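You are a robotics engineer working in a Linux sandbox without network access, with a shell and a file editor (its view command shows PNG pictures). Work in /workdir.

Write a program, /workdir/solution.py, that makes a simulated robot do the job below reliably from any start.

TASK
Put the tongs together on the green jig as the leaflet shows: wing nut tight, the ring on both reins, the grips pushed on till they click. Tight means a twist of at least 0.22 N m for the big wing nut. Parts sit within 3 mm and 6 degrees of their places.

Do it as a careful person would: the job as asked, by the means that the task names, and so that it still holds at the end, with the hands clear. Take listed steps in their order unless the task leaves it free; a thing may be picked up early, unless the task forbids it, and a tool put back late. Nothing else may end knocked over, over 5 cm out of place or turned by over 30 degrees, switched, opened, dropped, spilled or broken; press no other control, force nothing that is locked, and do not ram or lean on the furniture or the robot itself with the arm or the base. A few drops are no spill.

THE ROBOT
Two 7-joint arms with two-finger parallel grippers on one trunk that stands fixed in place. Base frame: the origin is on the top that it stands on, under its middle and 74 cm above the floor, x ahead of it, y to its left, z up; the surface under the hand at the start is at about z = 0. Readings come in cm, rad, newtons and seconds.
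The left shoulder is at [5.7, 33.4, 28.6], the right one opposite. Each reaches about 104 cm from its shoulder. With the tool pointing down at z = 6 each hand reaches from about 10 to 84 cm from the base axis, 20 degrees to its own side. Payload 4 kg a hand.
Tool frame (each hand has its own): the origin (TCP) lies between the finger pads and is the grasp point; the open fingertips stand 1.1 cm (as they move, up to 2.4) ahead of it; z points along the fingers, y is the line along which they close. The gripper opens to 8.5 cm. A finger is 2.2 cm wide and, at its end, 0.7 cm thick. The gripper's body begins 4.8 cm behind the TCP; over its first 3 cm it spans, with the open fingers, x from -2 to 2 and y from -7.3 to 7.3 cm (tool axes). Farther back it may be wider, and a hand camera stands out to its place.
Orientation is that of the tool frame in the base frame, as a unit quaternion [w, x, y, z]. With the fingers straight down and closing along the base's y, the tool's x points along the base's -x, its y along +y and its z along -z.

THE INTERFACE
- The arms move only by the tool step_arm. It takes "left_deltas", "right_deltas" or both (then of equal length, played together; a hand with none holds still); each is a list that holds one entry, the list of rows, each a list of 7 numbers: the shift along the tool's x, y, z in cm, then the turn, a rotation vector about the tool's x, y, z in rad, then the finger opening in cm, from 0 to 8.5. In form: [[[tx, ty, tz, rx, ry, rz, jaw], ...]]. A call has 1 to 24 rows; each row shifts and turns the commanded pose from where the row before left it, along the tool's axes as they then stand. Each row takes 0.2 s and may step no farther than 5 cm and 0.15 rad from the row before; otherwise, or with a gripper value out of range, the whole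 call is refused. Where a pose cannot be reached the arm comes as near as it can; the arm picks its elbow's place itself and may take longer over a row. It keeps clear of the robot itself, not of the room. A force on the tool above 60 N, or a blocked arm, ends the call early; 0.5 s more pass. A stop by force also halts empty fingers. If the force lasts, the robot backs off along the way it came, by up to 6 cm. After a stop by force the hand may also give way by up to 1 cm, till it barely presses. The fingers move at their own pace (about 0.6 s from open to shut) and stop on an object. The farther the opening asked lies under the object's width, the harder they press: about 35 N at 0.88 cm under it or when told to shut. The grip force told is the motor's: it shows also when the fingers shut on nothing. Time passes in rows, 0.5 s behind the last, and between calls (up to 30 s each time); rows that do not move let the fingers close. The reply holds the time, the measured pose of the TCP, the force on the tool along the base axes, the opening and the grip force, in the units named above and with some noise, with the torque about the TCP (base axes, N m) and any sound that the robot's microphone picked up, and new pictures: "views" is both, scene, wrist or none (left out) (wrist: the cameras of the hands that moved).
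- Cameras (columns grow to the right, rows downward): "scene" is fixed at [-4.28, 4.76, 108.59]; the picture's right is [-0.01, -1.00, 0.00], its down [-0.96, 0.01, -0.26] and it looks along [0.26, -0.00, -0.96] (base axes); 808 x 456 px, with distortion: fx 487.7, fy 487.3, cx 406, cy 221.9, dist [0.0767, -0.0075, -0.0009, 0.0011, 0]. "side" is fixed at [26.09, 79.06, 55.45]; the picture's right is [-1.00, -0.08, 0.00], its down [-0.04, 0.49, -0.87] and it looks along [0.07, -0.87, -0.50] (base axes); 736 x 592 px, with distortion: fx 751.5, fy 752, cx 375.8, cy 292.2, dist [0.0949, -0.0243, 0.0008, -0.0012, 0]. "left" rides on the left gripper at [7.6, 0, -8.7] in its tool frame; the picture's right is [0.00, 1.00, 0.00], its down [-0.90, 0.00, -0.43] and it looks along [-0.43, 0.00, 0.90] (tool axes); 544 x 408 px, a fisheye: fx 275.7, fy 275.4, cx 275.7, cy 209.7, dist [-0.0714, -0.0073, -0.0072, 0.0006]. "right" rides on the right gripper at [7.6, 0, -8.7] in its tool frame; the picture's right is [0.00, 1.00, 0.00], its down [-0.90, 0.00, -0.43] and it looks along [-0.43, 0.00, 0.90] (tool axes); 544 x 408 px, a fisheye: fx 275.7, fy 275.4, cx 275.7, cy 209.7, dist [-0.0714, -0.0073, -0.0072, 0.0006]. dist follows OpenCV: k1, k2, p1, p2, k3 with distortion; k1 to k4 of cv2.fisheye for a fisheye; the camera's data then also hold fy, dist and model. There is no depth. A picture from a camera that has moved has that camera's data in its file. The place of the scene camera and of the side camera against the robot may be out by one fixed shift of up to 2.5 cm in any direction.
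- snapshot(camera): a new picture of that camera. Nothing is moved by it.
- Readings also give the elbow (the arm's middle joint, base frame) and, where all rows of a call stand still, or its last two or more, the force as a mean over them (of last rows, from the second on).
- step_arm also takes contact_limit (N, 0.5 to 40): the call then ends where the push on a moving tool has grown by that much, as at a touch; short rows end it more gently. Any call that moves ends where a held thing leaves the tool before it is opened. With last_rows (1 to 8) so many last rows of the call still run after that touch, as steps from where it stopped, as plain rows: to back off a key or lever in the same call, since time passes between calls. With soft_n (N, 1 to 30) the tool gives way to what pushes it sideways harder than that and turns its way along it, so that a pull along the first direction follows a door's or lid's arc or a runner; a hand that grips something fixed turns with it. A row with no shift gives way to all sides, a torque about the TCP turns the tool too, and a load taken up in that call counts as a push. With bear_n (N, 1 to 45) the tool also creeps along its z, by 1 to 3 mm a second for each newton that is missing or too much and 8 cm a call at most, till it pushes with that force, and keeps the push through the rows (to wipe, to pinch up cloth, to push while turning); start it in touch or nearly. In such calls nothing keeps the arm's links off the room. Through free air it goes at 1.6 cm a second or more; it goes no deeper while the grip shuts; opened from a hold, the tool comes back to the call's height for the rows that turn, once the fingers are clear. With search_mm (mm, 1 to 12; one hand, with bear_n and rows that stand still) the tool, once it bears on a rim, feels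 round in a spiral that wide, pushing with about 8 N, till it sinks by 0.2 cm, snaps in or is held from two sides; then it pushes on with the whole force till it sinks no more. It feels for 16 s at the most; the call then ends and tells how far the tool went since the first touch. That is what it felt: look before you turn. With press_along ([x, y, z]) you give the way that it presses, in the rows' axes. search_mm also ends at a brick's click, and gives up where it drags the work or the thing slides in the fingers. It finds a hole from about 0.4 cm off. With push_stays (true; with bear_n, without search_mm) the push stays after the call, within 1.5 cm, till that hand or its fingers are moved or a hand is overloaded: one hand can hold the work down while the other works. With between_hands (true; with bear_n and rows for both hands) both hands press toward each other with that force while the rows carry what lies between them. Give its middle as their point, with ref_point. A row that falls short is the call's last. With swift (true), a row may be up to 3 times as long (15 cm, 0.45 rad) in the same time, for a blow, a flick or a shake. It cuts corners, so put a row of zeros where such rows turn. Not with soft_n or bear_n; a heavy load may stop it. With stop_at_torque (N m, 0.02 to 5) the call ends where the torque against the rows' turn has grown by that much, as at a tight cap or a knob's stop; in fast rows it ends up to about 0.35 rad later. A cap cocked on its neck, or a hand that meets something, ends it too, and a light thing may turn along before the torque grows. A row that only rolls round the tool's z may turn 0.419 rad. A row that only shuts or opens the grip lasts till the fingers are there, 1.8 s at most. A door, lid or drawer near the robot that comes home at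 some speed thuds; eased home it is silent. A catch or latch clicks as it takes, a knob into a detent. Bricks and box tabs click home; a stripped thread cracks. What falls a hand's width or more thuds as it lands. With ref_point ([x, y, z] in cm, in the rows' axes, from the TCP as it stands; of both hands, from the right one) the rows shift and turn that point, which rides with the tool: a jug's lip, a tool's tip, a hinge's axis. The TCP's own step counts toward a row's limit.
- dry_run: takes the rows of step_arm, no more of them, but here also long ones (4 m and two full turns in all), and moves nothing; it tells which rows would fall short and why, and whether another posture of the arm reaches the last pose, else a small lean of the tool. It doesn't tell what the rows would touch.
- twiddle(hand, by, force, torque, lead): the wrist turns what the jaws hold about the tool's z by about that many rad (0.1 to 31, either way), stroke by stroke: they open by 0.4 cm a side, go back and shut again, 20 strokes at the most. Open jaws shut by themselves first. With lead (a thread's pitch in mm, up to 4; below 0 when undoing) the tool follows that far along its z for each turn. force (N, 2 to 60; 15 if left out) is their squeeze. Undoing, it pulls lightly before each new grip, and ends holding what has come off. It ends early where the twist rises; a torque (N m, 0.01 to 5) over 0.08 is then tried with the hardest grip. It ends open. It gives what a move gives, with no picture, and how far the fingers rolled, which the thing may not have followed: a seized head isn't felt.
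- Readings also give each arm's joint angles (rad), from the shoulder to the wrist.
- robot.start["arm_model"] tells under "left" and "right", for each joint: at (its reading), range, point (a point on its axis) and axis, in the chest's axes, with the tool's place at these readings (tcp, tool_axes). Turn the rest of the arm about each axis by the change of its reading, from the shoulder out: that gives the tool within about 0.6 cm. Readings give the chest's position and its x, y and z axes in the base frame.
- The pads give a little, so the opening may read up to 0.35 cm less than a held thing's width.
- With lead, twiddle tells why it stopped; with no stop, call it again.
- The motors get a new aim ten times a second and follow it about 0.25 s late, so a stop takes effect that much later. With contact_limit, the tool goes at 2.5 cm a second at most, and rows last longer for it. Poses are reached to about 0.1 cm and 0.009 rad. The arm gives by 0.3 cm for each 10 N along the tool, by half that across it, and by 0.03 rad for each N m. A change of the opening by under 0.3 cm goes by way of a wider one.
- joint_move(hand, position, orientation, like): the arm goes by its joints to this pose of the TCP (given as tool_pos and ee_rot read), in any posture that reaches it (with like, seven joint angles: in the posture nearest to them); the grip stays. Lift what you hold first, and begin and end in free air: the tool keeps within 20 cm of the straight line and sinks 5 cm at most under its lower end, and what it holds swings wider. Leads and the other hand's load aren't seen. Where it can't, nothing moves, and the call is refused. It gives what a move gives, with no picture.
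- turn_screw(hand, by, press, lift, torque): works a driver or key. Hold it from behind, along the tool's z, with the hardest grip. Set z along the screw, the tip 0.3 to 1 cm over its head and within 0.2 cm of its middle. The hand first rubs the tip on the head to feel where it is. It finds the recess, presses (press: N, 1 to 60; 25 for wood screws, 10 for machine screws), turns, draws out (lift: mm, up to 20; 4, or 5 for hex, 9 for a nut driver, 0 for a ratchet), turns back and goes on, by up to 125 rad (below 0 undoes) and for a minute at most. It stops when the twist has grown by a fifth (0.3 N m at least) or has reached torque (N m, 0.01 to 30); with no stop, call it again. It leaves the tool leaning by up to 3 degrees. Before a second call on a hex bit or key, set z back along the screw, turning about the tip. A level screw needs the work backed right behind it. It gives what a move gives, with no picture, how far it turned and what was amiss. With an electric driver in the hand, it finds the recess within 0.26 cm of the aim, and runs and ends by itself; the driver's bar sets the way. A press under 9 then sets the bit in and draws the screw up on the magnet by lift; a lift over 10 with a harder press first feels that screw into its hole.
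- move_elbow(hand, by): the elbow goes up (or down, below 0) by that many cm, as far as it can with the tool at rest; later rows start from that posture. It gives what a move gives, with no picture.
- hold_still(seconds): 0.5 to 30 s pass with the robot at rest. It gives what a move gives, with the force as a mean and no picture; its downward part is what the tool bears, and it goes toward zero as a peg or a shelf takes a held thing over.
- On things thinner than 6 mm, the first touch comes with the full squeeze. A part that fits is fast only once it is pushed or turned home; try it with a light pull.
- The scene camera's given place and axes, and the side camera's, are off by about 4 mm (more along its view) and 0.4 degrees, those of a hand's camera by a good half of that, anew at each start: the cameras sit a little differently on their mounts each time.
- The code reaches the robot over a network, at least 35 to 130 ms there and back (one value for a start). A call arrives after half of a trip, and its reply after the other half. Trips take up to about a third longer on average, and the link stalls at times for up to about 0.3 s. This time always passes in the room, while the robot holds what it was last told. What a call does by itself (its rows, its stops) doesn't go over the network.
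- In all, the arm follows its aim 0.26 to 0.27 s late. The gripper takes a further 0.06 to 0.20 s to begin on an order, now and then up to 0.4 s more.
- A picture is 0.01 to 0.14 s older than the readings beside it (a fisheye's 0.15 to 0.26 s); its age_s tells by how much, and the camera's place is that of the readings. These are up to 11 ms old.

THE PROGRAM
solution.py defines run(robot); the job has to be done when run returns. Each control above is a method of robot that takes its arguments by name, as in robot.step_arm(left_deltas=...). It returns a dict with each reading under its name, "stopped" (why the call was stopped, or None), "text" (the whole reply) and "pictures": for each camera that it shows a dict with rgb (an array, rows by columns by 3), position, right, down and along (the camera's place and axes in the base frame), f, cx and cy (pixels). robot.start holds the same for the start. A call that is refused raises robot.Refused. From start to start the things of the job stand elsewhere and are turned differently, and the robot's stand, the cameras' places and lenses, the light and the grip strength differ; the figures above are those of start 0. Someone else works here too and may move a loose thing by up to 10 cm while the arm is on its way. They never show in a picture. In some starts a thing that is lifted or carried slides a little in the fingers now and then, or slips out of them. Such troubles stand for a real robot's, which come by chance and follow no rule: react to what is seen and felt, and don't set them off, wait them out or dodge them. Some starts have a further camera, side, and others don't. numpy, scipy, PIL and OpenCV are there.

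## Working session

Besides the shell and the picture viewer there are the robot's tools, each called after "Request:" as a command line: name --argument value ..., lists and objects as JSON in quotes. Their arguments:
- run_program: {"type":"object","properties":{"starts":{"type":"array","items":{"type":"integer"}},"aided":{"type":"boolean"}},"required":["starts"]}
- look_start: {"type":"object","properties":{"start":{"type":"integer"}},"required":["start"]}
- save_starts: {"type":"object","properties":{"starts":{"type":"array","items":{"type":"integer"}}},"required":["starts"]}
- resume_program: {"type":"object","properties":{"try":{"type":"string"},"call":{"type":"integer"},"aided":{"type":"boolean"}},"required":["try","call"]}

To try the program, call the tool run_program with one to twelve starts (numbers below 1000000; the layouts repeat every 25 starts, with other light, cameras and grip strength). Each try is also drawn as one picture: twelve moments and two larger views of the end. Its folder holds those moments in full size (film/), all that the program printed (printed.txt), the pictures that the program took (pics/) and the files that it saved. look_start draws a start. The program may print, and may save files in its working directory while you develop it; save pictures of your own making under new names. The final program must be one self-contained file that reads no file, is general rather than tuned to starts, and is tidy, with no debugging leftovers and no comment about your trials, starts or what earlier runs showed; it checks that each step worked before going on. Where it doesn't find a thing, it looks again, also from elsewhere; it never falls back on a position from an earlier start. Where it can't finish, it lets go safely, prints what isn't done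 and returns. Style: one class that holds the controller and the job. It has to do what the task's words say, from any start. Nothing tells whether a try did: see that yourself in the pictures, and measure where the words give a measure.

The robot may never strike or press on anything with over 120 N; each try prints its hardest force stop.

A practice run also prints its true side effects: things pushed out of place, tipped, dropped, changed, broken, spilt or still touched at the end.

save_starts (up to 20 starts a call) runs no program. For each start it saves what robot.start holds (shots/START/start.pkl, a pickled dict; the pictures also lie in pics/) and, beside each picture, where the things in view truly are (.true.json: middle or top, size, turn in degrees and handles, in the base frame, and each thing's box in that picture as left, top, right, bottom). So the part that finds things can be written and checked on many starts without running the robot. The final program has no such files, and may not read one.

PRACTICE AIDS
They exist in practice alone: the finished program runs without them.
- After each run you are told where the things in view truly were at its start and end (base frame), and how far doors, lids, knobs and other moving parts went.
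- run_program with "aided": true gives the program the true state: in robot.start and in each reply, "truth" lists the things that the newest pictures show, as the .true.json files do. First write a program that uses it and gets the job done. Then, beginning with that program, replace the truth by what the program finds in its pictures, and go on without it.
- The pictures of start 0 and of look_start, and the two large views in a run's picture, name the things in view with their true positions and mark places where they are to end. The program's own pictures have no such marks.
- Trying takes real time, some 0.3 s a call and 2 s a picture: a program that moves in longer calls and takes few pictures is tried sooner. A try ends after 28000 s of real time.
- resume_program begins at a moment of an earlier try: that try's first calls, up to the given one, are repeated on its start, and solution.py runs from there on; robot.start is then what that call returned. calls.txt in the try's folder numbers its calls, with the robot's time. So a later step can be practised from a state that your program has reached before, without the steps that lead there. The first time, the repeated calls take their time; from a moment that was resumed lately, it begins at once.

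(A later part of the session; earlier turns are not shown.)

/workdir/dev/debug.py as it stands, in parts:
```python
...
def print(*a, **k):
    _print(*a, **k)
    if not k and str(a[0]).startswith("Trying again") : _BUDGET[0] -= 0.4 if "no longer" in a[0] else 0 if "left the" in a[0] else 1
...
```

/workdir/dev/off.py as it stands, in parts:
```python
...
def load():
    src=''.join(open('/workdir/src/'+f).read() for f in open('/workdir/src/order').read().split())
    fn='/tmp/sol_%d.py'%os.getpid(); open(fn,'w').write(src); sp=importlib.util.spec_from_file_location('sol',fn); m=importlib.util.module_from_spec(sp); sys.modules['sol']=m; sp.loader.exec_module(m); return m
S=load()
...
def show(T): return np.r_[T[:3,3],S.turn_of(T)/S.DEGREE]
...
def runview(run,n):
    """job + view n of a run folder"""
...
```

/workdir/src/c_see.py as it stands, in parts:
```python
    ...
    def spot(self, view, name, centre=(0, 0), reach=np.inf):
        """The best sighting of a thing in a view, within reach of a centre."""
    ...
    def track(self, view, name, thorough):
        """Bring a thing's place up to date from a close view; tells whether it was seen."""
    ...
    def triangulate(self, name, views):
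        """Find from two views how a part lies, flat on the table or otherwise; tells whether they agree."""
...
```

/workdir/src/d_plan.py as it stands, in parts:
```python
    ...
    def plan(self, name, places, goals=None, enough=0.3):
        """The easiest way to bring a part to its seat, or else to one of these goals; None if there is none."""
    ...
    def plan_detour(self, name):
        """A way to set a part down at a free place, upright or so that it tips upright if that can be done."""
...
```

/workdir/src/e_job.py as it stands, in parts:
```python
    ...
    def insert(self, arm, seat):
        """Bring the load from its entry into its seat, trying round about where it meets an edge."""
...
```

```bash
cd /workdir; cat src/c_see.py src/d_plan.py
```

```text
    # ------------------------------------------------------------------------------------------ seeing

    def robot_bodies(self, camera):
        """The parts of the robot, as things that hide the table from a camera."""
        margin = 0.5 if camera in (*self.arms, *self.mountings) else 2.0
        bodies = [(TRUNK, np.eye(4), margin)]
        for arm in self.arms.values():
            bodies += [(arm.base, np.eye(4), margin),
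                       (self.hand(arm), self.tool(arm), 0.1 if camera == arm.side else margin)]
            if camera != arm.side:
                points = self.linkage(arm, self.sense(arm, "joint angles"))[1]
                ball = lathe([(-5, 2.5), (-2.5, 5), (2.5, 5), (5, 2.5)], sides=6)
                limbs = [(np.vstack([ball + a, ball + b]), None)
                         for a, b in ((arm.shoulder, points[3]), (points[3], points[5]))]
                bodies.append((shape(limbs, spacing=50), np.eye(4), margin))
        return bodies

    def bodies(self, but=(), margin=0.0):
        return [(SHAPES[name], frame, margin) for name, frame in self.places.items() if name not in but]

    def look(self, arm):
        """The view of a hand's camera, placed by the readings of that hand."""
        self.step(arm, np.zeros((2, 6)), views="wrist")
        picture = self.reading["pictures"][arm.side]
        view = self.develop(arm.side, {**picture, "position": moved(self.tool(arm), CAMERA_PLACE)})
        view.tool = self.tool(arm)
        return view

    def overview(self):
        """The view of the scene camera, with both arms out of the way."""
        for arm in self.arms.values():
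            self.park(arm)
        return self.develop("scene", self.robot.snapshot(camera="scene")["pictures"]["scene"])

    def develop(self, camera, picture):
        """Turn a picture into a view: its geometry, what hides parts of it, and its colour classes."""
        given = pose(picture["position"])
        given[:3, :3] = Rotation.from_matrix(np.c_[picture["right"], picture["down"], picture["along"]]).as_matrix()
        rgb = picture["rgb"].astype(np.float32)
        view = Record(name=camera, rgb=rgb, given=given, camera=given @ self.mountings.get(camera, np.eye(4)),
                      focal=np.array([picture["f"], picture["fy"]]), centre=np.array([picture["cx"], picture["cy"]]),
                      lens=np.array(picture["dist"]), fisheye=picture["model"] == "fisheye",
                      robot=self.robot_bodies(camera),
                      tones=np.dstack([rgb.mean(2), 2.5 * (rgb[..., 0] - rgb[..., 1]), 2 * (rgb[..., 0] - rgb[..., 2])]))
        spots = np.mgrid[4:62:1.5, -55:55:1.5, 0:1].reshape(3, -1).T
        pixels = project(view, spots)
        spots, pixels = spots[in_picture(view, pixels)], pixels[in_picture(view, pixels)]
        bare = ~hidden(spots, view.camera[:3, 3], view.robot + self.bodies(margin=0.5))
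        if bare.sum() > 40:
            nearness = norm(spots[bare] - view.camera[:3, 3], axis=1) ** -2.0
            chosen = np.random.default_rng(0).choice(pixels[bare], 600, p=nearness / nearness.sum())
            self.table_colours[camera] = np.median(lookup(rgb, chosen[None])[0], axis=0)
        view.shares = colour_shares(rgb, self.table_colours.get(camera, np.median(rgb, axis=(0, 1))))
        return view

    def proposals(self, view, name, lying, centre, reach, count=3):
        """Likely poses of a thing that lies as in the pose `lying`, by its colours, within reach of a centre."""
        thing = SHAPES[name]
        cell, eye = thing.cell, view.camera[:3, 3]
        low = np.maximum(np.subtract(centre[:2], reach), WORKTOP[0])
        size = np.ceil((np.minimum(np.add(centre[:2], reach), WORKTOP[1]) - low) / cell).astype(int)
        if size.min() < 1:
            return []
        border = int(thing.radius / cell) + 8
        grid = np.moveaxis(np.indices(size + 2 * border), 0, -1) * cell + low - border * cell
        samples, layers = plan_view(thing, lying), {}
        sparse = np.insert(grid[::3, ::3], 2, max(lying[2, 3], name in self.strayed) + 0.4, axis=2)
        cover = view.robot + self.bodies((name,), 0.15 if view.fisheye else 0.4)
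        free = in_picture(view, project(view, sparse))
        free[free] = ~hidden(sparse[free], eye, cover)
        free = cv2.resize(free.astype(np.float32), None, fx=3, fy=3)[1:, 1:]
        free = cv2.copyMakeBorder(free, 0, 1, 0, 1, cv2.BORDER_REPLICATE)[:grid.shape[0], :grid.shape[1]]
        keys = [(round((spot[2] + lying[2, 3]) / cell / 2) * cell * 2, colour) for spot, colour, _ in samples]
        for height, colour in set(keys):
            pixels = project(view, np.insert(grid, 2, height, axis=2))
            known = in_picture(view, pixels) * free
            layers[height, colour] = lookup(view.shares[colour], pixels) * known + np.float32(0.2) * (1 - known)
        extent = max(norm(spot[:2]) for spot, _, _ in samples)
        first, last = thing.yaws if lying[2, 2] > 0.99 else (0, 2 * PI)
        yaws = np.linspace(first, last, int((last - first) * extent / cell / 3) + 1, endpoint=False)
        best, best_yaw = np.full(size, -1, np.float32), np.zeros(size)
        for yaw in yaws:
            score = np.zeros(size, np.float32)
            steps = np.round(moved(level((0, 0, 0), yaw), np.array([s[0] for s in samples])) / cell).astype(int) + border
            for (i, j, _), key, (_, _, weight) in zip(steps, keys, samples):
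                score += np.float32(weight) * layers[key][i:i + size[0], j:j + size[1]]
            best_yaw[score > best] = yaw
            best = np.maximum(best, score)
        found, cells = [], grid[border:-border, border:-border]
        for frame in self.mirages:
            best[norm(cells - frame[:2, 3], axis=2) < 1.5] = -1
        for _ in range(count):
            top = np.unravel_index(best.argmax(), best.shape)
            found.append((float(best[top]), level([*cells[top], 0], best_yaw[top]) @ lying))
            best[norm(cells - cells[top], axis=2) < 6.5 * cell] = -1
        return found

    def fit(self, views, name, frame, freedom=ON_TABLE, axes=None, mounting=None, slack=0.5):
        """Refine a thing's pose by its edges; `freedom` is the expected spread along and about `axes`.

        The edges may be `slack` cm off at first. With `mounting`, a spread of the same kind, the camera's
        seat on its mount is refined as well.
        """
        thing = SHAPES[name]
        axes = pose(frame[:3, 3]) if axes is None else axes
        spread = np.r_[freedom, np.zeros(6) if mounting is None else mounting]
        free, seat = spread > 0, inv(views[0].given) @ views[0].camera

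        def unpack(values):
            change = np.zeros(12)
            change[free] = values * spread[free]
            return axes @ pose(change[:3], change[3:6]) @ inv(axes) @ frame, seat @ pose(change[6:9], change[9:])

        def misfit(values, traces):
            placed, seated = unpack(values)
            errors = np.concatenate([
                t.weight * ((project(view, moved(placed, t.points), view.camera if mounting is None
                                     else view.given @ seated) - t.pixels) * t.across).sum(1) for view, t in traces])
            return np.r_[np.sign(errors) * scale * np.sqrt(np.log1p((errors / scale) ** 2)), 0.7 * values]

        values, others = np.zeros(free.sum()), self.bodies((name,), -0.05)
        widest = max(slack * view.focal[0] / apart(view.camera, frame)[0] for view in views)
        reaches = [reach for reach in (19, 13, 9) if reach < 1.2 * widest] + [6, 4, 2.5, 2]
        for step, reach in enumerate([*reaches, 2.5]):
            placed, seated = unpack(values)
            if mounting is not None:
                self.mountings[views[0].name] = seated
                for view in views:
                    view.camera = view.given @ seated
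            traces = [(view, trace(view, thing, placed, view.robot + others, reach)) for view in views]
            traces, scale = [pair for pair in traces if pair[1]], reach / 4
            if not traces:
                return Record(pose=frame, quality=0.0, support=0.0, contrast=0.0, seen=0.0)
            if step < len(reaches) and free.any():
                values = least_squares(misfit, values, args=(traces,), max_nfev=8).x
        support, contrast, seen = np.mean([(t.support, t.contrast, t.seen) for _, t in traces], axis=0)
        return Record(pose=placed, quality=0.7 * support + 0.3 * contrast, support=support, contrast=contrast, seen=seen)

    def sighting(self, view, name, frame, slack=0.5):
        """A fit whose quality is marked down where the thing would be mostly hidden, or inside another."""
        thing, strayed, way = SHAPES[name], name in self.strayed, (view.camera - frame)[:3, 3]
        others = self.bodies((name, "rest") if name in ON_REST and not strayed else (name,)) + [(TRUNK, np.eye(4), 0)]
        if strayed and not self.has_entered(name, frame):
            nearer = (pose(way * height / way[2]) @ frame for height in np.arange(0, 7, 0.2))
            frame = next((lifted for lifted in nearer if clearance(thing, lifted, others) > -0.15), frame)
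        found = self.fit([view], name, frame, ANYHOW if strayed else ON_TABLE, slack=slack)
        found.quality *= np.sqrt(min(found.seen / 0.55, 1)) * (strayed or clearance(thing, found.pose, others) > -0.25)
        return found

    def spot(self, view, name, centre=(0, 0), reach=np.inf):
        """The best sighting of a thing in a view, within reach of a centre."""
        attitudes = [pose((0, 0, PARTS[name].rests if name in PARTS else 0))]
        if name in self.strayed:
            attitudes += [on_table(SHAPES[name], lying) for lying in PARTS[name].topples]
        proposals = [proposal for lying in attitudes for proposal in self.proposals(view, name, lying, centre, reach)]
        sightings = [self.sighting(view, name, frame)
                     for score, frame in proposals if score > max(score for score, _ in proposals) - 0.2]
        return max(sightings, key=quality, default=UNSEEN)

    def note(self, name, frame):
        """Keep a thing's place; a tong half that lies on the rest also tells where the rest is."""
        self.places[name] = frame
        if name in ON_REST and name not in self.strayed:
            self.places["rest"] = frame @ inv(ON_REST[name])

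    def lookouts(self):
        """Views of the table from the hands, at their parking places and then from elsewhere."""
        for x, y in ((35, 43), (38, 18), (22, 14)):
            for arm in self.arms.values():
                self.travel(arm, level((x, y * arm.sign, 30), PI) @ FLIP)
                yield self.look(arm)

    def find(self, name, views):
        """Look for a thing in these views, and from elsewhere if it is in none of them."""
        best, where = UNSEEN, ()
        if name in PARTS and PARTS[name].holder and name not in self.strayed:
            self.find(PARTS[name].holder, views)
            where = self.places[PARTS[name].holder][:3, 3], SHAPES[PARTS[name].holder].radius
        for count, view in enumerate(chain(views, self.lookouts()), 1):
            best = max(best, self.spot(view, name, *where), key=quality)
            if best.quality > CERTAIN or (best.quality > LIKELY and count >= len(views)):
                break
        if best.quality < PLAUSIBLE:
            self.strayed |= {name} & set(PARTS)
            raise RuntimeError(f"the {name} is nowhere to be seen")
        self.note(name, best.pose)

    def track(self, view, name, thorough):
        """Bring a thing's place up to date from a close view; tells whether it was seen."""
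        best = self.sighting(view, name, self.places[name], slack=1.0)
        for reach, enough in ((2, 1.0 if thorough else LIKELY), (13, CERTAIN if thorough else PLAUSIBLE)):
            if best.quality < enough and (thorough or best.seen > 0.5):
                best = max(best, self.spot(view, name, self.places[name][:3, 3], reach), key=quality)
        if best.quality > LIKELY - 0.06 * thorough:
            self.note(name, best.pose)
            return True
        return False

    def look_at(self, name, views):
        """Take a close view of a part, from another side than these views."""
        point = moved(self.places[name], PARTS[name].holds[0].point)
        things, options = self.obstacles(self.places), []
        for arm, yaw, tilt in product(self.arms.values(), np.arange(8) * PI / 4, TILTS[[0, 3, 4]]):
            tool = self.overhead(level(point, yaw) @ FLIP @ pose(turn=(0, tilt, 0)) @ pose((0, 0, -10)))
            cost = self.posture(arm, tool).cost + 3 * abs(tilt) + norm(point - arm.shoulder) / 15
            if cost < np.inf and clearance(hand_shape(8.5), tool, things) > 1.5:
                blind = hidden(point[None] + UP / 2, moved(tool, CAMERA_PLACE), self.bodies((name,)))[0]
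                alike = sum(apart(view.tool, tool)[1] < 1.2 for view in views)
                options.append((cost + 5 * blind + 8 * alike + overhang(tool), arm, tool))
        if not options:
            raise RuntimeError(f"no hand gets near the {name}")
        _, arm, tool = min(options, key=lambda option: option[0])
        self.travel(arm, tool)
        arm.jaw = 8.5
        return self.look(arm)

    def triangulate(self, name, views):
        """Find from two views how a part lies, flat on the table or otherwise; tells whether they agree."""
        free = self.fit(views, name, self.places[name], ANYHOW, slack=0.8)
        lying = max([np.eye(4), *PARTS[name].topples], key=lambda lying: lying[2, :3] @ free.pose[2, :3])
        flat = pose(free.pose[:3, 3], np.cross(free.pose[:3, :3] @ lying[2, :3], UP)) @ pose(turn=turn_of(free.pose))
        flat = self.fit(views, name, on_table(SHAPES[name], flat), slack=0.3)
        best = flat if flat.quality > free.quality - 0.04 else free
        if best.quality > LIKELY - 0.03:
            self.places[name] = best.pose
            return True
        return False

    def inspect(self, name):
        """Take a close look at a part and at what is near it, wherever it may have got to."""
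        self.mirages = []
        for _ in range(4):
            views = []
            for _ in range(3):
                before = self.places[name]
                views.append(self.look_at(name, views))
                if (self.track(views[-1], name, thorough=True) and apart(before, self.places[name])[0] < 4
                        and (name not in self.strayed or (len(views) > 1 and self.triangulate(name, views[-2:])))):
                    self.mirages = []
                    for other, frame in list(self.places.items()):
                        if other not in (name, "jig", "rest", *self.strayed) and gap_between(
                                SHAPES[name], self.places[name], SHAPES[other], frame, 9) < 9:
                            self.track(views[-1], other, thorough=False)
                    return
            self.mirages.append(self.places[name])
            self.find(name, [self.overview()])
        self.strayed.add(name)
        raise RuntimeError(f"the {name} cannot be made out")

    def is_seated(self, name, views):
        """Whether a part is seen in its place, in these views or else from other sides."""
        before = self.places[name]
        seat = self.places[name] = min(self.seats(name), key=lambda seat: apart(seat, before)[1])
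        for count in range(4):
            if count == len(views):
                views.append(self.look_at(name, views))
            found = self.fit([views[count]], name, seat, IN_SEAT)
            distance, angle = apart(found.pose, seat)
            along = norm((found.pose - seat)[:2, 3]) if name == "ring" else 0
            if found.quality > PLAUSIBLE and distance < 0.45 and along < 0.15 and angle < 6 * DEGREE:
                return True
        self.places[name] = before
        return False

    def calibrate(self, arm):
        """Find how a hand's camera sits on its mount, and where exactly the jig is, from views all round it."""
        views = []
        for along, height, yaw in ((8, 20, -PI / 2), (-1, 12, -PI / 2), (-2, 12, 0), (12, 13, PI / 2), (13, 12, PI)):
            tool = self.places["jig"] @ level((along, 0, height), yaw) @ FLIP
            if self.posture(arm, tool).cost < np.inf:
                self.travel(arm, tool)
                views.append(self.look(arm))
        rough = self.spot(views[0], "jig", self.places["jig"][:3, 3], 6).pose
        found = self.fit(views, "jig", rough, mounting=HAND_MOUNT, slack=1.0)
        if found.quality < LIKELY:
            raise RuntimeError(f"the {arm.side} camera does not show the jig")
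        self.places["jig"] = found.pose

    # ------------------------------------------------------------------------------------------ planning

    def seats(self, name):
        """The poses in which a part may be put on the jig."""
        part = PARTS[name]
        rolls = [0, PI] if name == "ring" else [0]
        return [self.places["jig"] @ level(part.seat, 2 * PI * count / part.yaws) @ pose(turn=(roll, 0, 0))
                for count, roll in product(range(part.yaws), rolls)]

    def entry(self, name, seat):
        return pose(self.places["jig"][:3, :3] @ PARTS[name].entry) @ seat

    def has_entered(self, name, frame):
        """Whether a part at this pose is on the way between its entry and its seat."""
        offset, way = (inv(self.places["jig"]) @ frame)[:3, 3] - PARTS[name].seat, PARTS[name].entry
        along = offset @ way / norm(way)
        return -2 < along < norm(way) - 1.2 and norm(offset - along * way / norm(way)) < 0.6

    @staticmethod
    def grasps(name, frame, mounting):
        """Ways to take a part from where it lies: the hold and the tool's pose in the part's frame."""
        floor = max(lowest(SHAPES[name], frame), 0) + 0.1
        for hold, side, tilt in product(PARTS[name].holds, (1, -1), TILTS):
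            point, across = moved(frame, hold.point), side * frame[:3, :3] @ hold.across
            if abs(across[2]) < 0.25 and (hold.mounts or not mounting):
                down = (across[2] * across - UP) / np.sqrt(1 - across[2] ** 2)
                tool = pose(point)
                tool[:3, :3] = np.c_[np.cross(across, down), across, down]
                room = point[2] - floor - abs(across[2]) * (hold.width / 2 + 0.7)
                aside = 0 if room - 1.1 * abs(np.sin(tilt)) > hold.depth * np.cos(tilt) else np.clip(tilt, -0.6, 0.6)
                depth = min(hold.depth, (room - (1.1 - abs(aside)) * abs(np.sin(tilt))) / np.cos(tilt))
                tool = tool @ pose(turn=(0, tilt, 0)) @ pose((aside, 0, depth - fingertip(hold.width)))
                unwatched = (inv(tool) @ frame)[0, 3] < -2.5
                if depth > -0.1:
                    yield Record(name=name, grasp=inv(frame) @ tool, width=hold.width, opening=hold.opening,
                                 sink=hold.sink, cost=hold.cost + 3 * abs(tilt) + hold.depth - depth + unwatched)

    def effort(self, arm, tools, openings, things):
        """How awkward it is to come down to these tool poses; infinite where that cannot be done."""
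        top = self.overhead(tools[0])
        if min(lowest(hand_shape(opening), tools[0]) for opening in openings) < 0 or tools[0][2, 2] > -0.45:
            return np.inf
        cost = max(self.posture(arm, tool).cost for tool in (*tools, top)) + overhang(top)
        cost += 0.2 * max(-arm.sign * top[1, 3] - 25, 0)
        for tool, height, opening in product(tools, (0, 2, 5), openings):
            if cost < np.inf and (height == 0 or opening == openings[0]):
                gap = clearance(hand_shape(opening), raised(tool, height), things)
                cost += 4 * max(0.4 - gap, 0) if gap > 0.08 else np.inf
        return cost

    def plan(self, name, places, goals=None, enough=0.3):
        """The easiest way to bring a part to its seat, or else to one of these goals; None if there is none."""
        part, frame, mounting = PARTS[name], places[name], goals is None
        goals = sorted(self.seats(name) if mounting else goals, key=lambda goal: self.distance(goal, frame))
        others = {side: self.obstacles(places, (name,), arm) for side, arm in self.arms.items()}
        loose = [thing for thing in self.obstacles(places, (name,)) if clearance(SHAPES[name], frame, [thing]) > 0.1]
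        if not self.has_entered(name, frame) and any(
                clearance(SHAPES[name], raised(frame, height), loose) < -0.1 for height in np.arange(1, 9, 0.7)):
            return None
        best, efforts = Record(cost=np.inf), {}

        def delivery(arm, load, goal):
            stops = [raised(goal, part.drop), self.entry(name, goal)] if mounting else [goal]
            tools = [stop @ load.grasp for stop in stops]
            key = (arm.side, load.width, (tools[0].round(2) + 0.0).tobytes())
            if key not in efforts:
                efforts[key] = self.effort(arm, tools, (round(load.width + 0.7, 1), load.width), others[arm.side])
                efforts[key] += 3 * np.arccos(min(-tools[0][2, 2], 1))
                if mounting and name == "wing nut" and efforts[key] < np.inf and not self.can_wind(arm, tools[0]):
                    efforts[key] = np.inf
            return efforts[key]

        for load, arm in product(sorted(self.grasps(name, frame, mounting), key=lambda load: load.cost),
                                 self.arms.values()):
            tool = frame @ load.grasp
            cost = load.cost + 0.2 * apart(arm.aim, tool)[1] + 0.5 * (arm.aim is arm.parking)
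            cost += 1.5 * sum(side == arm.side and norm(grasp - load.grasp) < 0.1 for side, grasp in self.tried)
            if cost + enough < best.cost and cost + self.posture(arm, tool).cost + enough < best.cost:
                cost += self.effort(arm, [tool], (load.opening, load.width), others[arm.side])
                if cost < np.inf and gap_between(hand_shape(load.opening), tool, SHAPES[name], frame, 1) > 0.15:
                    for goal in goals:
                        total = cost + self.distance(goal, frame)
                        if total + enough < best.cost and total + delivery(arm, load, goal) < best.cost:
                            best = Record(cost=total + delivery(arm, load, goal), arm=arm, load=load, goal=goal)
        return best if best.cost < np.inf else None

    @staticmethod
    def distance(first, second):
        """A cost for carrying a part from one pose to another."""
        return np.dot(apart(first, second), (0.02, 0.1))

    def can_wind(self, arm, tool):
        """Whether the hand stands upright and has half a turn to go from this pose."""
        joints = self.posture(arm, tool).joints
        way = np.sign(self.linkage(arm, joints)[2][6] @ tool[:3, 2])
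        return tool[2, 2] < -0.997 and arm.limits[6, 0] + 0.3 < joints[6] + way * PI < arm.limits[6, 1] - 0.3

    def foreseen(self, name):
        """The places of all things as they will be when it is this part's turn."""
        earlier = list(PARTS)[:list(PARTS).index(name)]
        return {**self.places, **{other: self.seats(other)[0] for other in earlier if other not in self.mounted}}

    def plan_detour(self, name):
        """A way to set a part down at a free place, upright or so that it tips upright if that can be done."""
        thing, frame, future = SHAPES[name], self.places[name], self.foreseen(name)
        things = self.obstacles(self.places, (name,)) + [(SHAPES[other], self.seats(other)[0], 0) for other in PARTS]
        spots = [spot for spot in product(range(22, 55, 5), range(-45, 46, 5))
                 if all(norm(spot - arm.shoulder[:2]) > 28 for arm in self.arms.values())]
        spots.sort(key=lambda spot: norm(spot - frame[:2, 3]) + norm(spot - self.places["jig"][:2, 3]))
        leaning = [pose(turn=(lean, 0, 0)) for lean in (0.5, -0.5) if name == "wing nut"]
        for attitudes in ([np.eye(4)], leaning, [pose(turn=turn_of(frame))]):
            goals = (on_table(thing, level((*spot, 0), yaw) @ attitude)
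                     for spot, yaw, attitude in product(spots, np.arange(4) * PI / 2, attitudes))
            goals = list(islice((goal for goal in goals if clearance(thing, goal, things) > 2.9), 80))
            while plan := self.plan(name, self.places, goals):
                upright = on_table(thing, level(plan.goal[:3, 3], np.arctan2(plan.goal[1, 0], plan.goal[0, 0])))
                if self.plan(name, {**future, name: upright}, enough=20):
                    return plan
                goals = [goal for goal in goals if apart(goal, plan.goal)[0] > 6]
        return None
```

```bash
cd /workdir; cat src/e_job.py; cat dev/debug.py; cat dev/off.py
```

```text
    # ------------------------------------------------------------------------------------------ handling

    def approach(self, arm, frame):
        if self.move(arm, frame, pace=0.5, contact_limit=6):
            raise RuntimeError(f"something is in the way of the {arm.side} hand")

    def pick(self, plan):
        """Grip a part as planned, and lift it unless it is already on the way into its seat."""
        arm, load, name = plan.arm, plan.load, plan.load.name
        self.tried.append((arm.side, load.grasp))
        tool = self.places[name] @ load.grasp
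        self.travel(arm, self.overhead(tool))
        arm.jaw = load.opening
        top = -lowest(SHAPES[name], FLIP @ self.places[name])
        hover = max(top + 1.2 - lowest(hand_shape(load.opening), tool), 2)
        self.approach(arm, raised(tool, hover))
        found = self.fit([self.look(arm)], name, self.places[name])
        if found.quality < PLAUSIBLE - 0.04 or apart(found.pose, self.places[name])[0] > 0.7:
            raise RuntimeError(f"the {name} is no longer where it was")
        self.places[name], tool = found.pose, found.pose @ load.grasp
        self.move(arm, raised(tool, hover))
        if self.move(arm, tool, pace=0.35, contact_limit=5):
            if apart(arm.aim, tool)[0] > 0.3:
                raise RuntimeError(f"the fingers meet something beside the {name}")
        elif load.sink:
            self.move(arm, tool @ pose(load.sink * UP), pace=0.08, contact_limit=2.5)
        self.set_jaw(arm, max(load.width - 1.2, 0))
        self.strayed.add(name)
        if abs(self.sense(arm, "gripper_width") - load.width) > 0.3:
            self.set_jaw(arm, load.opening)
            raise RuntimeError(f"the fingers do not hold the {name} as planned")
        load.source = self.fit([self.look(arm)], name, self.places.pop(name), CLAMPED, slack=0.2).pose
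        load.grasp, arm.load = inv(load.source) @ self.tool(arm), load
        if not self.has_entered(name, load.source):
            self.move(arm, raised(arm.aim, 1.5), pace=0.5)
            self.rise(arm)
            self.check_hold(arm)

    def check_hold(self, arm):
        """Look how the load sits between the fingers, where it may have slid down or turned."""
        view, name = self.look(arm), arm.load.name
        tool, frame = self.tool(arm), self.held(arm)
        pads = level(moved(tool, 1.7 * UP), np.arctan2(-tool[0, 1], tool[1, 1]))
        best = self.fit([view], name, frame, FIXED)
        needed = best.quality + 0.06
        for slide, turn in product((0, 0.4, 0.8), (0, -0.15, 0.15)):
            start = pads @ pose(-slide * UP, (0, turn, 0)) @ inv(pads) @ frame
            found = self.fit([view], name, start, IN_HAND, pads, slack=0.3)
            if found.quality > needed + 0.05 * slide:
                best, needed = found, found.quality + 0.03
            if best.quality > CERTAIN:
                break
        arm.load.grasp = inv(best.pose) @ tool

    def present(self, arm, frame):
        """Carry the load to a pose, and correct for how it sits in the hand by then."""
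        if apart(self.held(arm), frame)[0] > 1.5:
            self.travel(arm, self.overhead(frame @ arm.load.grasp, arm.load))
            self.approach(arm, frame @ arm.load.grasp)
        self.check_hold(arm)

    def let_go(self, arm, opening=None):
        load, self.places[arm.load.name], arm.load = arm.load, self.held(arm), None
        self.set_jaw(arm, opening or round(load.width + 0.7, 1))

    def set_down(self, arm, frame):
        self.present(arm, raised(frame, 1.5))
        self.move(arm, raised(frame, 1.5) @ arm.load.grasp)
        self.move(arm, raised(frame, -0.5) @ arm.load.grasp, pace=0.2, contact_limit=3)
        self.let_go(arm)
        self.rise(arm)

    def insert(self, arm, seat):
        """Bring the load from its entry into its seat, trying round about where it meets an edge."""
        name, part = arm.load.name, PARTS[arm.load.name]
        entry, sideways = self.entry(name, seat), self.places["jig"][:3, 1]
        back = (entry - seat)[:3, 3] / norm(part.entry)

        def is_in():
            fingers = lowest(SHAPES[name], self.held(arm)) - lowest(self.hand(arm), self.tool(arm))
            return (self.held(arm) - seat)[:3, 3] @ back - np.clip(fingers, 0, part.drop) < part.short

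        for across, up in NUDGES:
            nudge = across * sideways + up * np.cross(back, sideways)
            if not self.has_entered(name, self.held(arm)):
                self.present(arm, entry)
                if name == "wing nut" and (seat @ arm.load.grasp)[2, 2] > -np.cos(4 * DEGREE):
                    raise RuntimeError("the wing nut sits askew in the fingers")
                self.move(arm, pose(nudge) @ entry @ arm.load.grasp)
            goal = pose(nudge - (name != "ring") * part.short * back) @ seat @ arm.load.grasp
            self.move(arm, goal, pace=0.2, contact_limit=part.force)
            for _ in range(2):
                if part.feel and not is_in():
                    self.step(arm, np.zeros((2, 6)), bear_n=part.force + 1, search_mm=4,
                              press_along=(-back @ arm.aim[:3, :3]).tolist())
            if is_in() and ("grip" not in name or self.has_clicked(arm, back)):
                return
            if self.move(arm, pose(back * ((entry - self.held(arm))[:3, 3] @ back)) @ arm.aim, pace=0.3,
                         contact_limit=2 * part.force):
                break
        raise RuntimeError(f"the {name} does not go into its place")

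    def has_clicked(self, arm, back):
        """Whether the held grip was heard to click, or else withstands a light pull."""
        if self.reading.get("heard"):
            return True
        start, push = arm.aim, max(self.sense(arm, "force") @ back, 0)
        fast = self.move(arm, pose(0.8 * back) @ start, pace=0.1, contact_limit=push + 4)
        return fast and apart(arm.aim, start)[0] < 0.5

    def settle(self, arm, seat):
        """Bring the load exactly to its seat, where nothing stops it."""
        for _ in range(5):
            if norm((self.held(arm) - seat)[:2, 3]) > 0.07:
                self.move(arm, pose((seat - self.held(arm))[:3, 3] / 2) @ seat @ arm.load.grasp, contact_limit=8)

    def wind(self, arm):
        """Run the held nut down the bolt by half turns, till it takes the wanted torque."""
        load = arm.load
        start = level(moved(self.places["jig"], (NUT_DOWN + 0.4 + fingertip(load.width)) * UP),
                      np.arctan2(-arm.aim[0, 1], arm.aim[1, 1])) @ FLIP
        self.roll(arm, PI, bear_n=3, stop_at_torque=0.3)
        for _ in range(2 * NUT_STROKES):
            self.let_go(arm, 6.0)
            self.roll(arm, -self.turned(arm, start))
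            self.move(arm, start)
            arm.load = load
            self.set_jaw(arm, 0.0)
            self.strokes += 1
            if self.roll(arm, PI, stop_at_torque=0.2):
                for angle in [*np.arange(self.turned(arm, start) + 0.1, PI, 0.1), PI]:
                    self.move(arm, start @ pose(turn=angle * UP))
                    if self.sense(arm, "ft_torque")[2] > NUT_TORQUE:
                        if self.strokes < NUT_STROKES:
                            raise RuntimeError("the wing nut jams before it is down")
                        return
        raise RuntimeError("the wing nut does not get tight")

    @staticmethod
    def turned(arm, start):
        return (turn_of(inv(start) @ arm.aim)[2] + 1) % (2 * PI) - 1

    # ------------------------------------------------------------------------------------------ the steps

    def survey(self):
        """Find the jig, set all cameras true on it, and find everything else."""
        scene = self.overview()
        for name in ("leaflet", "jig"):
            self.find(name, [scene])
        rough = self.places["jig"]
        for arm in self.arms.values():
            self.calibrate(arm)
        self.mountings["scene"] = inv(scene.given) @ pose((self.places["jig"] - rough)[:3, 3]) @ scene.given
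        views = [self.overview(), *map(self.look, self.arms.values())]
        self.fit(views[:1], "jig", self.places["jig"], FIXED, mounting=SCENE_MOUNT)
        for name in ("leaflet", "lower half", "upper half", "first grip", "second grip", "brass washer",
                     "steel washer", "ring", "bolt", "wing nut"):
            self.find(name, views)

    def set_aside(self, name):
        plan = self.plan_detour(name)
        if plan is None:
            raise RuntimeError(f"there is no way to take the {name}")
        self.pick(plan)
        self.set_down(plan.arm, plan.goal)

    def keep_at_hand(self, name):
        """Move a part away early if the tongs are going to cover it."""
        if name in self.strayed or self.plan(name, self.foreseen(name), enough=20) is None:
            self.inspect(name)
            if self.plan(name, self.foreseen(name), enough=20) is None:
                self.set_aside(name)

    def mount(self, name):
        """Put a part in its place on the jig and see that it sits there."""
        needs_force = name == "wing nut" or "grip" in name
        near = apart(self.places[name], self.seats(name)[0])[0] < 7
        if not (name in self.strayed and near and not needs_force and self.is_seated(name, [])):
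            for _ in range(3):
                self.inspect(name)
                if plan := self.plan(name, self.places):
                    break
                self.set_aside(name)
            else:
                raise RuntimeError(f"there is no way to bring the {name} to its place")
            self.pick(plan)
            self.insert(plan.arm, plan.goal)
            if name == "wing nut":
                self.wind(plan.arm)
            elif name == "ring":
                self.settle(plan.arm, plan.goal)
            self.let_go(plan.arm, 3.0 if name == "wing nut" else None)
            self.rise(plan.arm)
            plan.arm.jaw = 8.5
            if name != "wing nut" and not self.is_seated(name, [self.look(plan.arm)]):
                raise RuntimeError(f"the {name} does not sit in its place")
        self.mounted.add(name)
        self.tried = []

    def recover(self):
        """Put back what a hand still holds, and get both hands clear of the work."""
        for arm in self.arms.values():
            if arm.load and self.has_entered(arm.load.name, self.held(arm)):
                self.let_go(arm)
            elif arm.load:
                self.set_down(arm, arm.load.source)
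            self.rise(arm)

    def attempt(self, step, *arguments, tries=10):
        for remaining in reversed(range(tries)):
            try:
                self.recover()
                return step(*arguments)
            except (RuntimeError, self.robot.Refused) as setback:
                if not remaining:
                    raise
                print(f"Trying again: {setback}.")

    def withdraw(self, arm):
        """Put down whatever the hand may still hold, right where it is, and take the hand away."""
        try:
            if arm.load:
                drop = lowest(SHAPES[arm.load.name], self.held(arm))
                self.move(arm, raised(arm.aim, -drop), pace=0.3, contact_limit=3)
                self.let_go(arm)
            self.park(arm)
        except (RuntimeError, self.robot.Refused) as setback:
            print(f"The {arm.side} hand stays where it is: {setback}.")

    def run(self):
        try:
            self.attempt(self.survey, tries=3)
            for name in ("wing nut", "ring", "first grip", "second grip"):
                self.attempt(self.keep_at_hand, name)
            for name in (*PARTS, "ring"):
                self.mounted.discard(name)
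                self.attempt(self.mount, name)
            print("The tongs are put together.")
        except (RuntimeError, self.robot.Refused) as setback:
            missing = ", ".join(name for name in PARTS if name not in self.mounted)
            print(f"Giving up: {setback}. Not in place: {missing}.")
        for arm in sorted(self.arms.values(), key=lambda arm: arm.load is None):
            self.withdraw(arm)


def run(robot):
    TongsJob(robot).run()
# ---- development add-on
import pickle as _pk, time as _tm, traceback as _tb, copy as _cp, shutil as _sh
np.set_printoptions(precision=2, suppress=True, linewidth=200)
_LOG = open("log.txt", "w", buffering=1); _T0 = _tm.time(); _C0 = _tm.process_time()
def _log(*a): print(*a, file=_LOG)
def _show(T): return "[%.2f %.2f %.2f|%.1f %.1f %.1f]" % (*T[:3, 3], *Rotation.from_matrix(T[:3, :3]).as_euler("xyz", degrees=True))
_Base = TongsJob
_SKIP = ("robot", "reading", "arms", "depth", "surveyed", "fits", "skip")
class TongsJob(_Base):
    skip = set(); fits = []; n = 0; calls = 0; depth = 0; surveyed = False
    def rel(self, T): return _show(inv(self.places["jig"]) @ T) if "jig" in self.places else _show(T)
    def truths(self, name):
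        key = name.split()[-1] if "washer" not in name else name
        return [t for t in self.reading.get("truth", []) if key in t["name"]]
    def truth(self, name):
        J = self.places.get("jig", np.eye(4))
        return " ".join("T%s y%.0f t%.0f" % (moved(inv(J), np.array(t["centre"], float)), t["yaw"] - np.degrees(np.arctan2(J[1, 0], J[0, 0])), t["tilt"]) for t in self.truths(name))
    def state(self):
        state = {k: v for k, v in vars(self).items() if k not in _SKIP}
        state["arms"] = {s: {k: (vars(v) if k == "load" and v else v) for k, v in vars(a).items() if k in ("aim", "jaw", "load", "retreat")} for s, a in self.arms.items()}
        return state
    def order(self, arm, control, yielding=False, **a):
        want = arm.aim; self.calls += 1
        try: return super().order(arm, control, yielding, **a)
        finally:
            r = self.reading; t = self.tool(arm); rows = a.get(arm.side + "_deltas", [[]])[0]
            _log("   #%d %s %s%s" % (self.calls, arm.side[0], control[:4], len(rows) or ""), " ".join("%s=%.2g" % (k[:4], v) for k, v in a.items() if k in ("bear_n", "search_mm", "contact_limit", "stop_at_torque")),
                 self.rel(t @ FLIP), "e", (t - want)[:3, 3], "F", np.array(r[arm.side + "_force"]), "Tz", r[arm.side + "_ft_torque"][2], "w", r[arm.side + "_gripper_width"], "g%.0f" % r[arm.side + "_grip_force"],
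                 ("held " + self.rel(self.held(arm))) if arm.load else "", (r["stopped"] or "").split("hand): ")[-1][:70], *["%s=%s" % (k, v) for k, v in r.items() if not k.startswith(("left", "right", "chest", "stopped")) and k not in ("text", "time", "pictures", "truth", "arm_model")])
    def develop(self, camera, picture):
        self.n += 1; self.calls += camera == "scene"
        _pk.dump(dict(cam=camera, pic={**picture, "rgb": cv2.imencode(".png", picture["rgb"])[1]}, reading={k: v for k, v in self.reading.items() if k != "pictures"}, state=self.state()), open("v%03d.pkl" % self.n, "wb"))
        v = super().develop(camera, picture); v.n = self.n
        return v
    def fit(self, views, name, frame, *a, **k):
        f = super().fit(views, name, frame, *a, **k)
        self.fits.append(f)
        if not self.depth: _log("  fit v%d" % views[0].n, name, self.rel(f.pose), "d", _show(inv(frame) @ f.pose), "q%.2f s%.2f c%.2f seen%.2f" % (f.quality, f.support, f.contrast, f.seen), self.truth(name))
        return f
    def spot(self, view, name, *a):
        self.depth += 1
        try: f = super().spot(view, name, *a)
        finally: self.depth -= 1
        _log("  spot v%d" % view.n, name, "r%.0f" % a[1] if a[1:] else "", self.rel(f.pose), "q%.2f seen%.2f" % (f.quality, f.seen), self.truth(name))
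        return f
    def check_hold(self, arm):
        g = arm.load.grasp; self.depth += 1; self.fits = []
        try: super().check_hold(arm)
        finally: self.depth -= 1
        t = self.tool(arm); T = [moved(inv(t), np.array(q["centre"], float)) for q in self.truths(arm.load.name)]; T = [(c, q["tilt"]) for c, q in zip(T, self.truths(arm.load.name)) if norm(c) < 9]
        _log("  HOLD v%d" % self.n, arm.load.name, _show(inv(arm.load.grasp) @ np.eye(4)), "SAME" if apart(g, arm.load.grasp)[0] < 1e-3 else "CHANGED " + _show(g @ inv(arm.load.grasp)), "q", np.array([f.quality for f in self.fits]), "first", _show(inv(self.fits[0].pose) @ self.fits[1].pose), "T", *T[:1])
    def calibrate(self, arm):
        super().calibrate(arm); _log(" CAL", arm.side, "jig", _show(self.places["jig"]), "mount", _show(self.mountings[arm.side]))
    def pick(self, plan):
        _log(" PICK", plan.load.name, plan.arm.side, "cost %.1f" % plan.cost, "open", plan.load.opening, "grasp", _show(plan.load.grasp @ FLIP), "goal", self.rel(plan.goal)); super().pick(plan)
    def survey(self):
        if not self.surveyed: super().survey()
    def mount(self, name):
        if name in self.skip: self.skip = self.skip - {name}; self.mounted.add(name)
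        else: super().mount(name)
    def keep_at_hand(self, name):
        if not self.mounted: super().keep_at_hand(name)
    def attempt(self, step, *a, **k):
        def logged(*a):
            _log("STEP", step.__name__, *a, "call", self.calls, "t %.0f real %.0f cpu %.0f" % (self.reading["time"], _tm.time() - _T0, _tm.process_time() - _C0))
            _pk.dump(self.state(), open("s%d.pkl" % self.calls, "wb"))
            try: return step(*a)
            except Exception as e:
                _log("SETBACK", repr(e)[:300]); raise
        return super().attempt(logged, *a, **k)
    def recover(self):
        if _BUDGET[0] < 0: raise _Abort()
        try: super().recover()
        except Exception as e:
            _log("SETBACK in recover", repr(e)[:300]); raise
class _Abort(BaseException): pass
_BUDGET = [1]
_print = print
def print(*a, **k):
    _print(*a, **k)
    if not k and str(a[0]).startswith("Trying again") : _BUDGET[0] -= 0.4 if "no longer" in a[0] else 0 if "left the" in a[0] else 1
def _job(robot):
    import glob, os
    if robot.start["time"] > 0.5:
        d = "/workdir/runs/" + _RESUME[0]; now = robot.start; _sh.copy(d + "/start.pkl", "start.pkl")
        job = TongsJob(Record(start=_pk.load(open(d + "/start.pkl", "rb")))); job.robot, job.reading, job.surveyed = robot, now, True
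        f = d + "/s%s.pkl" % _RESUME[1]
        state = _pk.load(open(f, "rb")) if os.path.exists(f) else _pk.load(open(d + "/v015.pkl", "rb"))["state"]
        for k, v in state.items():
            if k != "arms": setattr(job, k, v)
        for s, a in job.arms.items():
            for k, v in state["arms"][s].items(): setattr(a, k, Record(**v) if isinstance(v, dict) else v)
            if apart(a.aim, job.tool(a))[0] > 0.5: a.aim = job.tool(a)
        job.calls = int(_RESUME[1]); job.skip = set(job.mounted); job.mounted = set(job.mounted); job.strayed |= job.mounted | getattr(job, "fallen", set())
        return job
    _pk.dump({k: v for k, v in robot.start.items() if k != "pictures"}, open("start.pkl", "wb"))
    return TongsJob(robot)
def run(robot):
    job = _job(robot)
    try: job.run()
    except _Abort: print("ABORTED")
    except Exception: _log(_tb.format_exc()); raise
    finally:
        _log("END t %.0f real %.0f cpu %.0f" % (job.reading["time"], _tm.time() - _T0, _tm.process_time() - _C0))
        if "jig" in job.places: _log("JIG", _show(job.places["jig"]))
import sys,pickle,json,time,types,importlib.util,numpy as np,cv2,os
sys.path.insert(0,'/workdir/dev'); from mont import mont
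np.set_printoptions(precision=2,suppress=True,linewidth=170)
def load():
    src=''.join(open('/workdir/src/'+f).read() for f in open('/workdir/src/order').read().split())
    fn='/tmp/sol_%d.py'%os.getpid(); open(fn,'w').write(src); sp=importlib.util.spec_from_file_location('sol',fn); m=importlib.util.module_from_spec(sp); sys.modules['sol']=m; sp.loader.exec_module(m); return m
S=load()
def job(start): return S.TongsJob(types.SimpleNamespace(start=start))
def shot(n): return pickle.load(open(f'/workdir/shots/{n}/start.pkl','rb'))
def truth(things):
    o={}; D=np.pi/180; halves=[]; grips=[]
    for t in things:
        c=np.array(t['centre'],float); y=t['yaw']*D; n=t['name']
        if 'bolt' in n: o['bolt']=S.level(c-[0,0,2.15],y)
        elif 'washer' in n: o[n]=S.level(c-[0,0,.11],0)
        elif 'nut' in n: o['wing nut']=S.level(c-[0,0,1.1],y)
        elif 'ring' in n: o['ring']=S.level(c,y)
        elif 'grip' in n: grips.append(S.level(c,y))
        elif 'rest' in n: o['rest']=S.level(c*[1,1,0],y)
        elif 'peg' in n or 'leaf' in n: o[n]=S.level(c*[1,1,0],y)
    for k,g in zip(('first grip','second grip'),grips): o[k]=g
    if 'rest' in o:
        o['lower half']=o['rest']@S.pose((-6.4,-2.2,2.58)); o['upper half']=o['rest']@S.pose((-6.4,2.2,2.58))
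    return o
def shot_truth(n):
    th={}
    for c in ('scene','side','left','right'):
        for t in json.load(open(f'/workdir/shots/{n}/pics/000_{c}.true.json'))['things']: th[t['name'],tuple(t['centre'])]=t
    return truth(th.values())
def draw(view,items,zoom=None,size=(480,360),cover=()):
    im=view.rgb[:,:,::-1].astype(np.uint8).copy(); P=[]
    for th,T in items:
        th=S.SHAPES[th] if isinstance(th,str) else th
        eye=view.camera[:3,3]; f=np.einsum("ijk,ik->ij",th.normals,S.moved(np.linalg.inv(T),eye)-th.points)>0; sh=(th.normals[:,0]*th.normals[:,1]).sum(1)<.5
        k=((f[:,0]!=f[:,1])|(f.all(1)&sh))
        if (th.colours!='').any(): k&=th.colours!=''
        p=S.moved(T,th.points[k]); p=p[~S.hidden(p,eye,[(th,T,-.04),*cover])]; uv=S.project(view,p); P.append(uv[S.in_picture(view,uv)])
    uv=np.vstack(P) if P else np.zeros((0,2))
    if zoom and len(uv):
        lo=uv.min(0)-zoom;hi=uv.max(0)+zoom;c=(lo+hi)/2;k=min(size[0]/(hi-lo)[0],size[1]/(hi-lo)[1],7)
        M=np.array([[k,0,size[0]/2-k*c[0]],[0,k,size[1]/2-k*c[1]]]); im=cv2.warpAffine(im,M,size,flags=cv2.INTER_CUBIC); uv=uv@M[:,:2].T+M[:,2]
    for p in uv: cv2.circle(im,tuple(np.round(p*8).astype(int).tolist()),8 if zoom else 3,(255,0,255),-1,cv2.LINE_AA,3)
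    return im
PAL=dict(table=(90,140,170),green=(0,200,0),brown=(0,40,110),orange=(0,110,255),brass=(0,255,255),steel=(255,130,60),black=(0,0,0),paper=(255,255,255))
def classes(view):
    return np.clip(sum(view.shares[c][...,None]*np.array(v) for c,v in PAL.items())/sum(view.shares.values())[...,None],0,255).astype(np.uint8)
def label(im,t): cv2.putText(im,t,(3,14),0,.45,(255,255,0),1); return im
def oldview(j,path,cam=None):
    d=pickle.load(open(path,'rb')); p=d['pic']; r=dict(d.get('last') or d['r']); j.reading=r
    if cam is None: cam=min(j.arms,key=lambda s:np.linalg.norm(np.array(r[s+'_tool_pos'])-p['position']))
    arm=j.arms[cam]; p={**p,'position':S.moved(j.tool(arm),S.CAMERA_PLACE)}
    return j.develop(cam,p)
def show(T): return np.r_[T[:3,3],S.turn_of(T)/S.DEGREE]
def start1():
    j=job(shot(1)); j.places=shot_truth(1); j.places['jig']=S.level((39.2,-1.2,0),-1.56); j.mountings=pickle.load(open('/tmp/m1.pkl','rb')) if os.path.exists('/tmp/m1.pkl') else {}
    if j.mountings: j.places['jig']=j.mountings.pop('jig')
    return j

def runview(run,n):
    """job + view n of a run folder"""
    import glob
    d=glob.glob(f'/workdir/runs/{run}*')[0]; j=job(pickle.load(open(d+'/start.pkl','rb'))); v=pickle.load(open(d+f'/v{n:03d}.pkl','rb'))
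    j.reading=v['reading']; st=v['state']
    for k in st:
        if k!='arms': setattr(j,k,st[k])
    for s,a in st['arms'].items():
        for k,x in a.items(): setattr(j.arms[s],k,types.SimpleNamespace(**x) if isinstance(x,dict) else x)
    p=dict(v['pic']); p['rgb']=cv2.imdecode(p['rgb'],1); j.mounted=set(j.mounted); j.strayed|=j.mounted
    w=j.develop(v['cam'],p); w.n=n
    if v['cam'] in j.arms: w.tool=j.tool(j.arms[v['cam']])
    return j,w
```

```bash
cd /workdir; cat > /tmp/t1.py <<'E'
import sys; sys.path.insert(0,'dev')
from off import *
for run,ns,name in (('036_start1',(29,30,31),'brass washer'),('036_start1',(51,52,53),'ring'),('036_start1',(118,119,120),'first grip')):
    vs=[]
    for n in ns:
        j,v=runview(run,n); j.strayed=set(j.strayed)|set(getattr(j,'fallen',()))|{name}; j.mirages=[]; j.tried=[]
        t=time.time(); 
        if name not in j.places: print('no place', list(j.places)); continue
        p0=j.places[name].copy()
        if v.name=='scene':
            f=j.spot(v,name); print(n,'scene',show(f.pose),f.quality,time.time()-t); continue
        ok=j.track(v,name,True); print(n,v.name,name,ok,show(p0),show(j.places[name]),'%.1fs'%(time.time()-t)); vs.append(v)
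    if len(vs)>1:
        t=time.time(); print('tri',j.triangulate(name,vs[-2:]),show(j.places[name]),'%.1fs'%(time.time()-t))
    t=time.time(); p=j.plan(name,j.places); print('plan',p and (p.cost,p.arm.side,show(p.load.grasp@S.FLIP)),'%.1fs'%(time.time()-t))
    if not p:
        t=time.time(); p=j.plan_detour(name); print('detour',p and (p.cost,p.arm.side,show(p.load.grasp@S.FLIP),show(p.goal)),'%.1fs'%(time.time()-t))
E
python3 /tmp/t1.py; grep -n "STEP\|SETBACK" runs/036_start1/log.txt | head -50
```

```text
29 left brass washer True [38.04 29.23  0.    0.    0.    0.  ] [45.61 21.92  0.51 -0.19 -6.6  -0.07] 1.9s
30 scene [44.84 21.35  2.24  1.54 -2.4  -1.56] 0.9451721446818954 1.1252386569976807
31 left brass washer True [36.71 31.15  2.2   0.    0.   -0.02] [45.53 22.04  0.37 -2.23 -6.16  0.43] 2.0s
tri True [ 45.79  21.93   0.04  -1.82 -10.97   1.08] 0.6s
plan (np.float64(1.5106768121872962), 'left', array([ 0.45, -0.  ,  2.43, -0.  , 10.96, -0.  ])) 2.2s
51 left ring True [48.69  6.29  0.    0.    0.    0.  ] [  40.74   11.19    0.98  120.71   15.64 -115.26] 2.0s
52 scene [ 38.09  60.38   0.73 -48.26  47.17  79.05] 0.6787868712876121 2.9304311275482178
53 left ring True [49.16  9.32  0.97  0.    0.    0.29] [40.88 11.36  0.72  4.77 -7.64 15.82] 3.3s
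tri True [ 40.9   11.37   0.63   8.77 -10.81  14.  ] 0.5s
plan (np.float64(2.548959641082863), 'right', array([  0.35,   0.  ,   1.67,  18.57,   0.  , 179.04])) 0.6s
118 right first grip True [ 29.48 -46.44   0.     0.     0.     0.  ] [ 35.99 -41.06   0.68  -1.06  -2.66   8.7 ] 0.8s
119 scene [ 35.9  -41.22   1.    10.67   0.57  10.18] 0.8393733950721531 3.2152915000915527
120 right first grip True [ 27.52 -47.5    1.1    0.     0.   -77.89] [ 36.01 -40.98   0.95  -6.96  -2.58  12.98] 1.4s
tri True [ 35.92 -41.1    1.01 -22.3   -3.99  11.84] 0.4s
plan None 0.0s
detour None 4.1s
47:STEP bolt 0 28
78:STEP lower half 0 48
111:STEP brass washer 0 69
139:SETBACK the brass washer has left the fingers
150:STEP upper half 0 93
182:STEP steel washer 0 114
218:STEP wing nut 0 135
248:STEP ring 0 156
273:SETBACK the ring has left the fingers
285:STEP first grip 0 179
315:STEP second grip 0 200
343:STEP bolt 1 220
366:STEP lower half 1 237
389:STEP brass washer 1 254
396:SETBACK the brass washer is no longer where it was
411:STEP upper half 1 262
434:STEP steel washer 1 279
457:STEP wing nut 1 296
480:STEP first grip 1 313
504:STEP second grip 1 331
510:SETBACK the second grip is no longer where it was
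525:STEP bolt 2 341
548:STEP lower half 2 358
571:STEP brass washer 2 375
578:SETBACK the brass washer is no longer where it was
592:STEP upper half 2 383
615:STEP steel washer 2 400
638:STEP wing nut 2 417
661:STEP first grip 2 434
680:SETBACK the first grip has left the fingers
692:STEP second grip 2 455
715:STEP bolt 3 472
738:STEP lower half 3 489
761:STEP brass washer 3 506
768:SETBACK the brass washer is no longer where it was
782:STEP upper half 3 514
```

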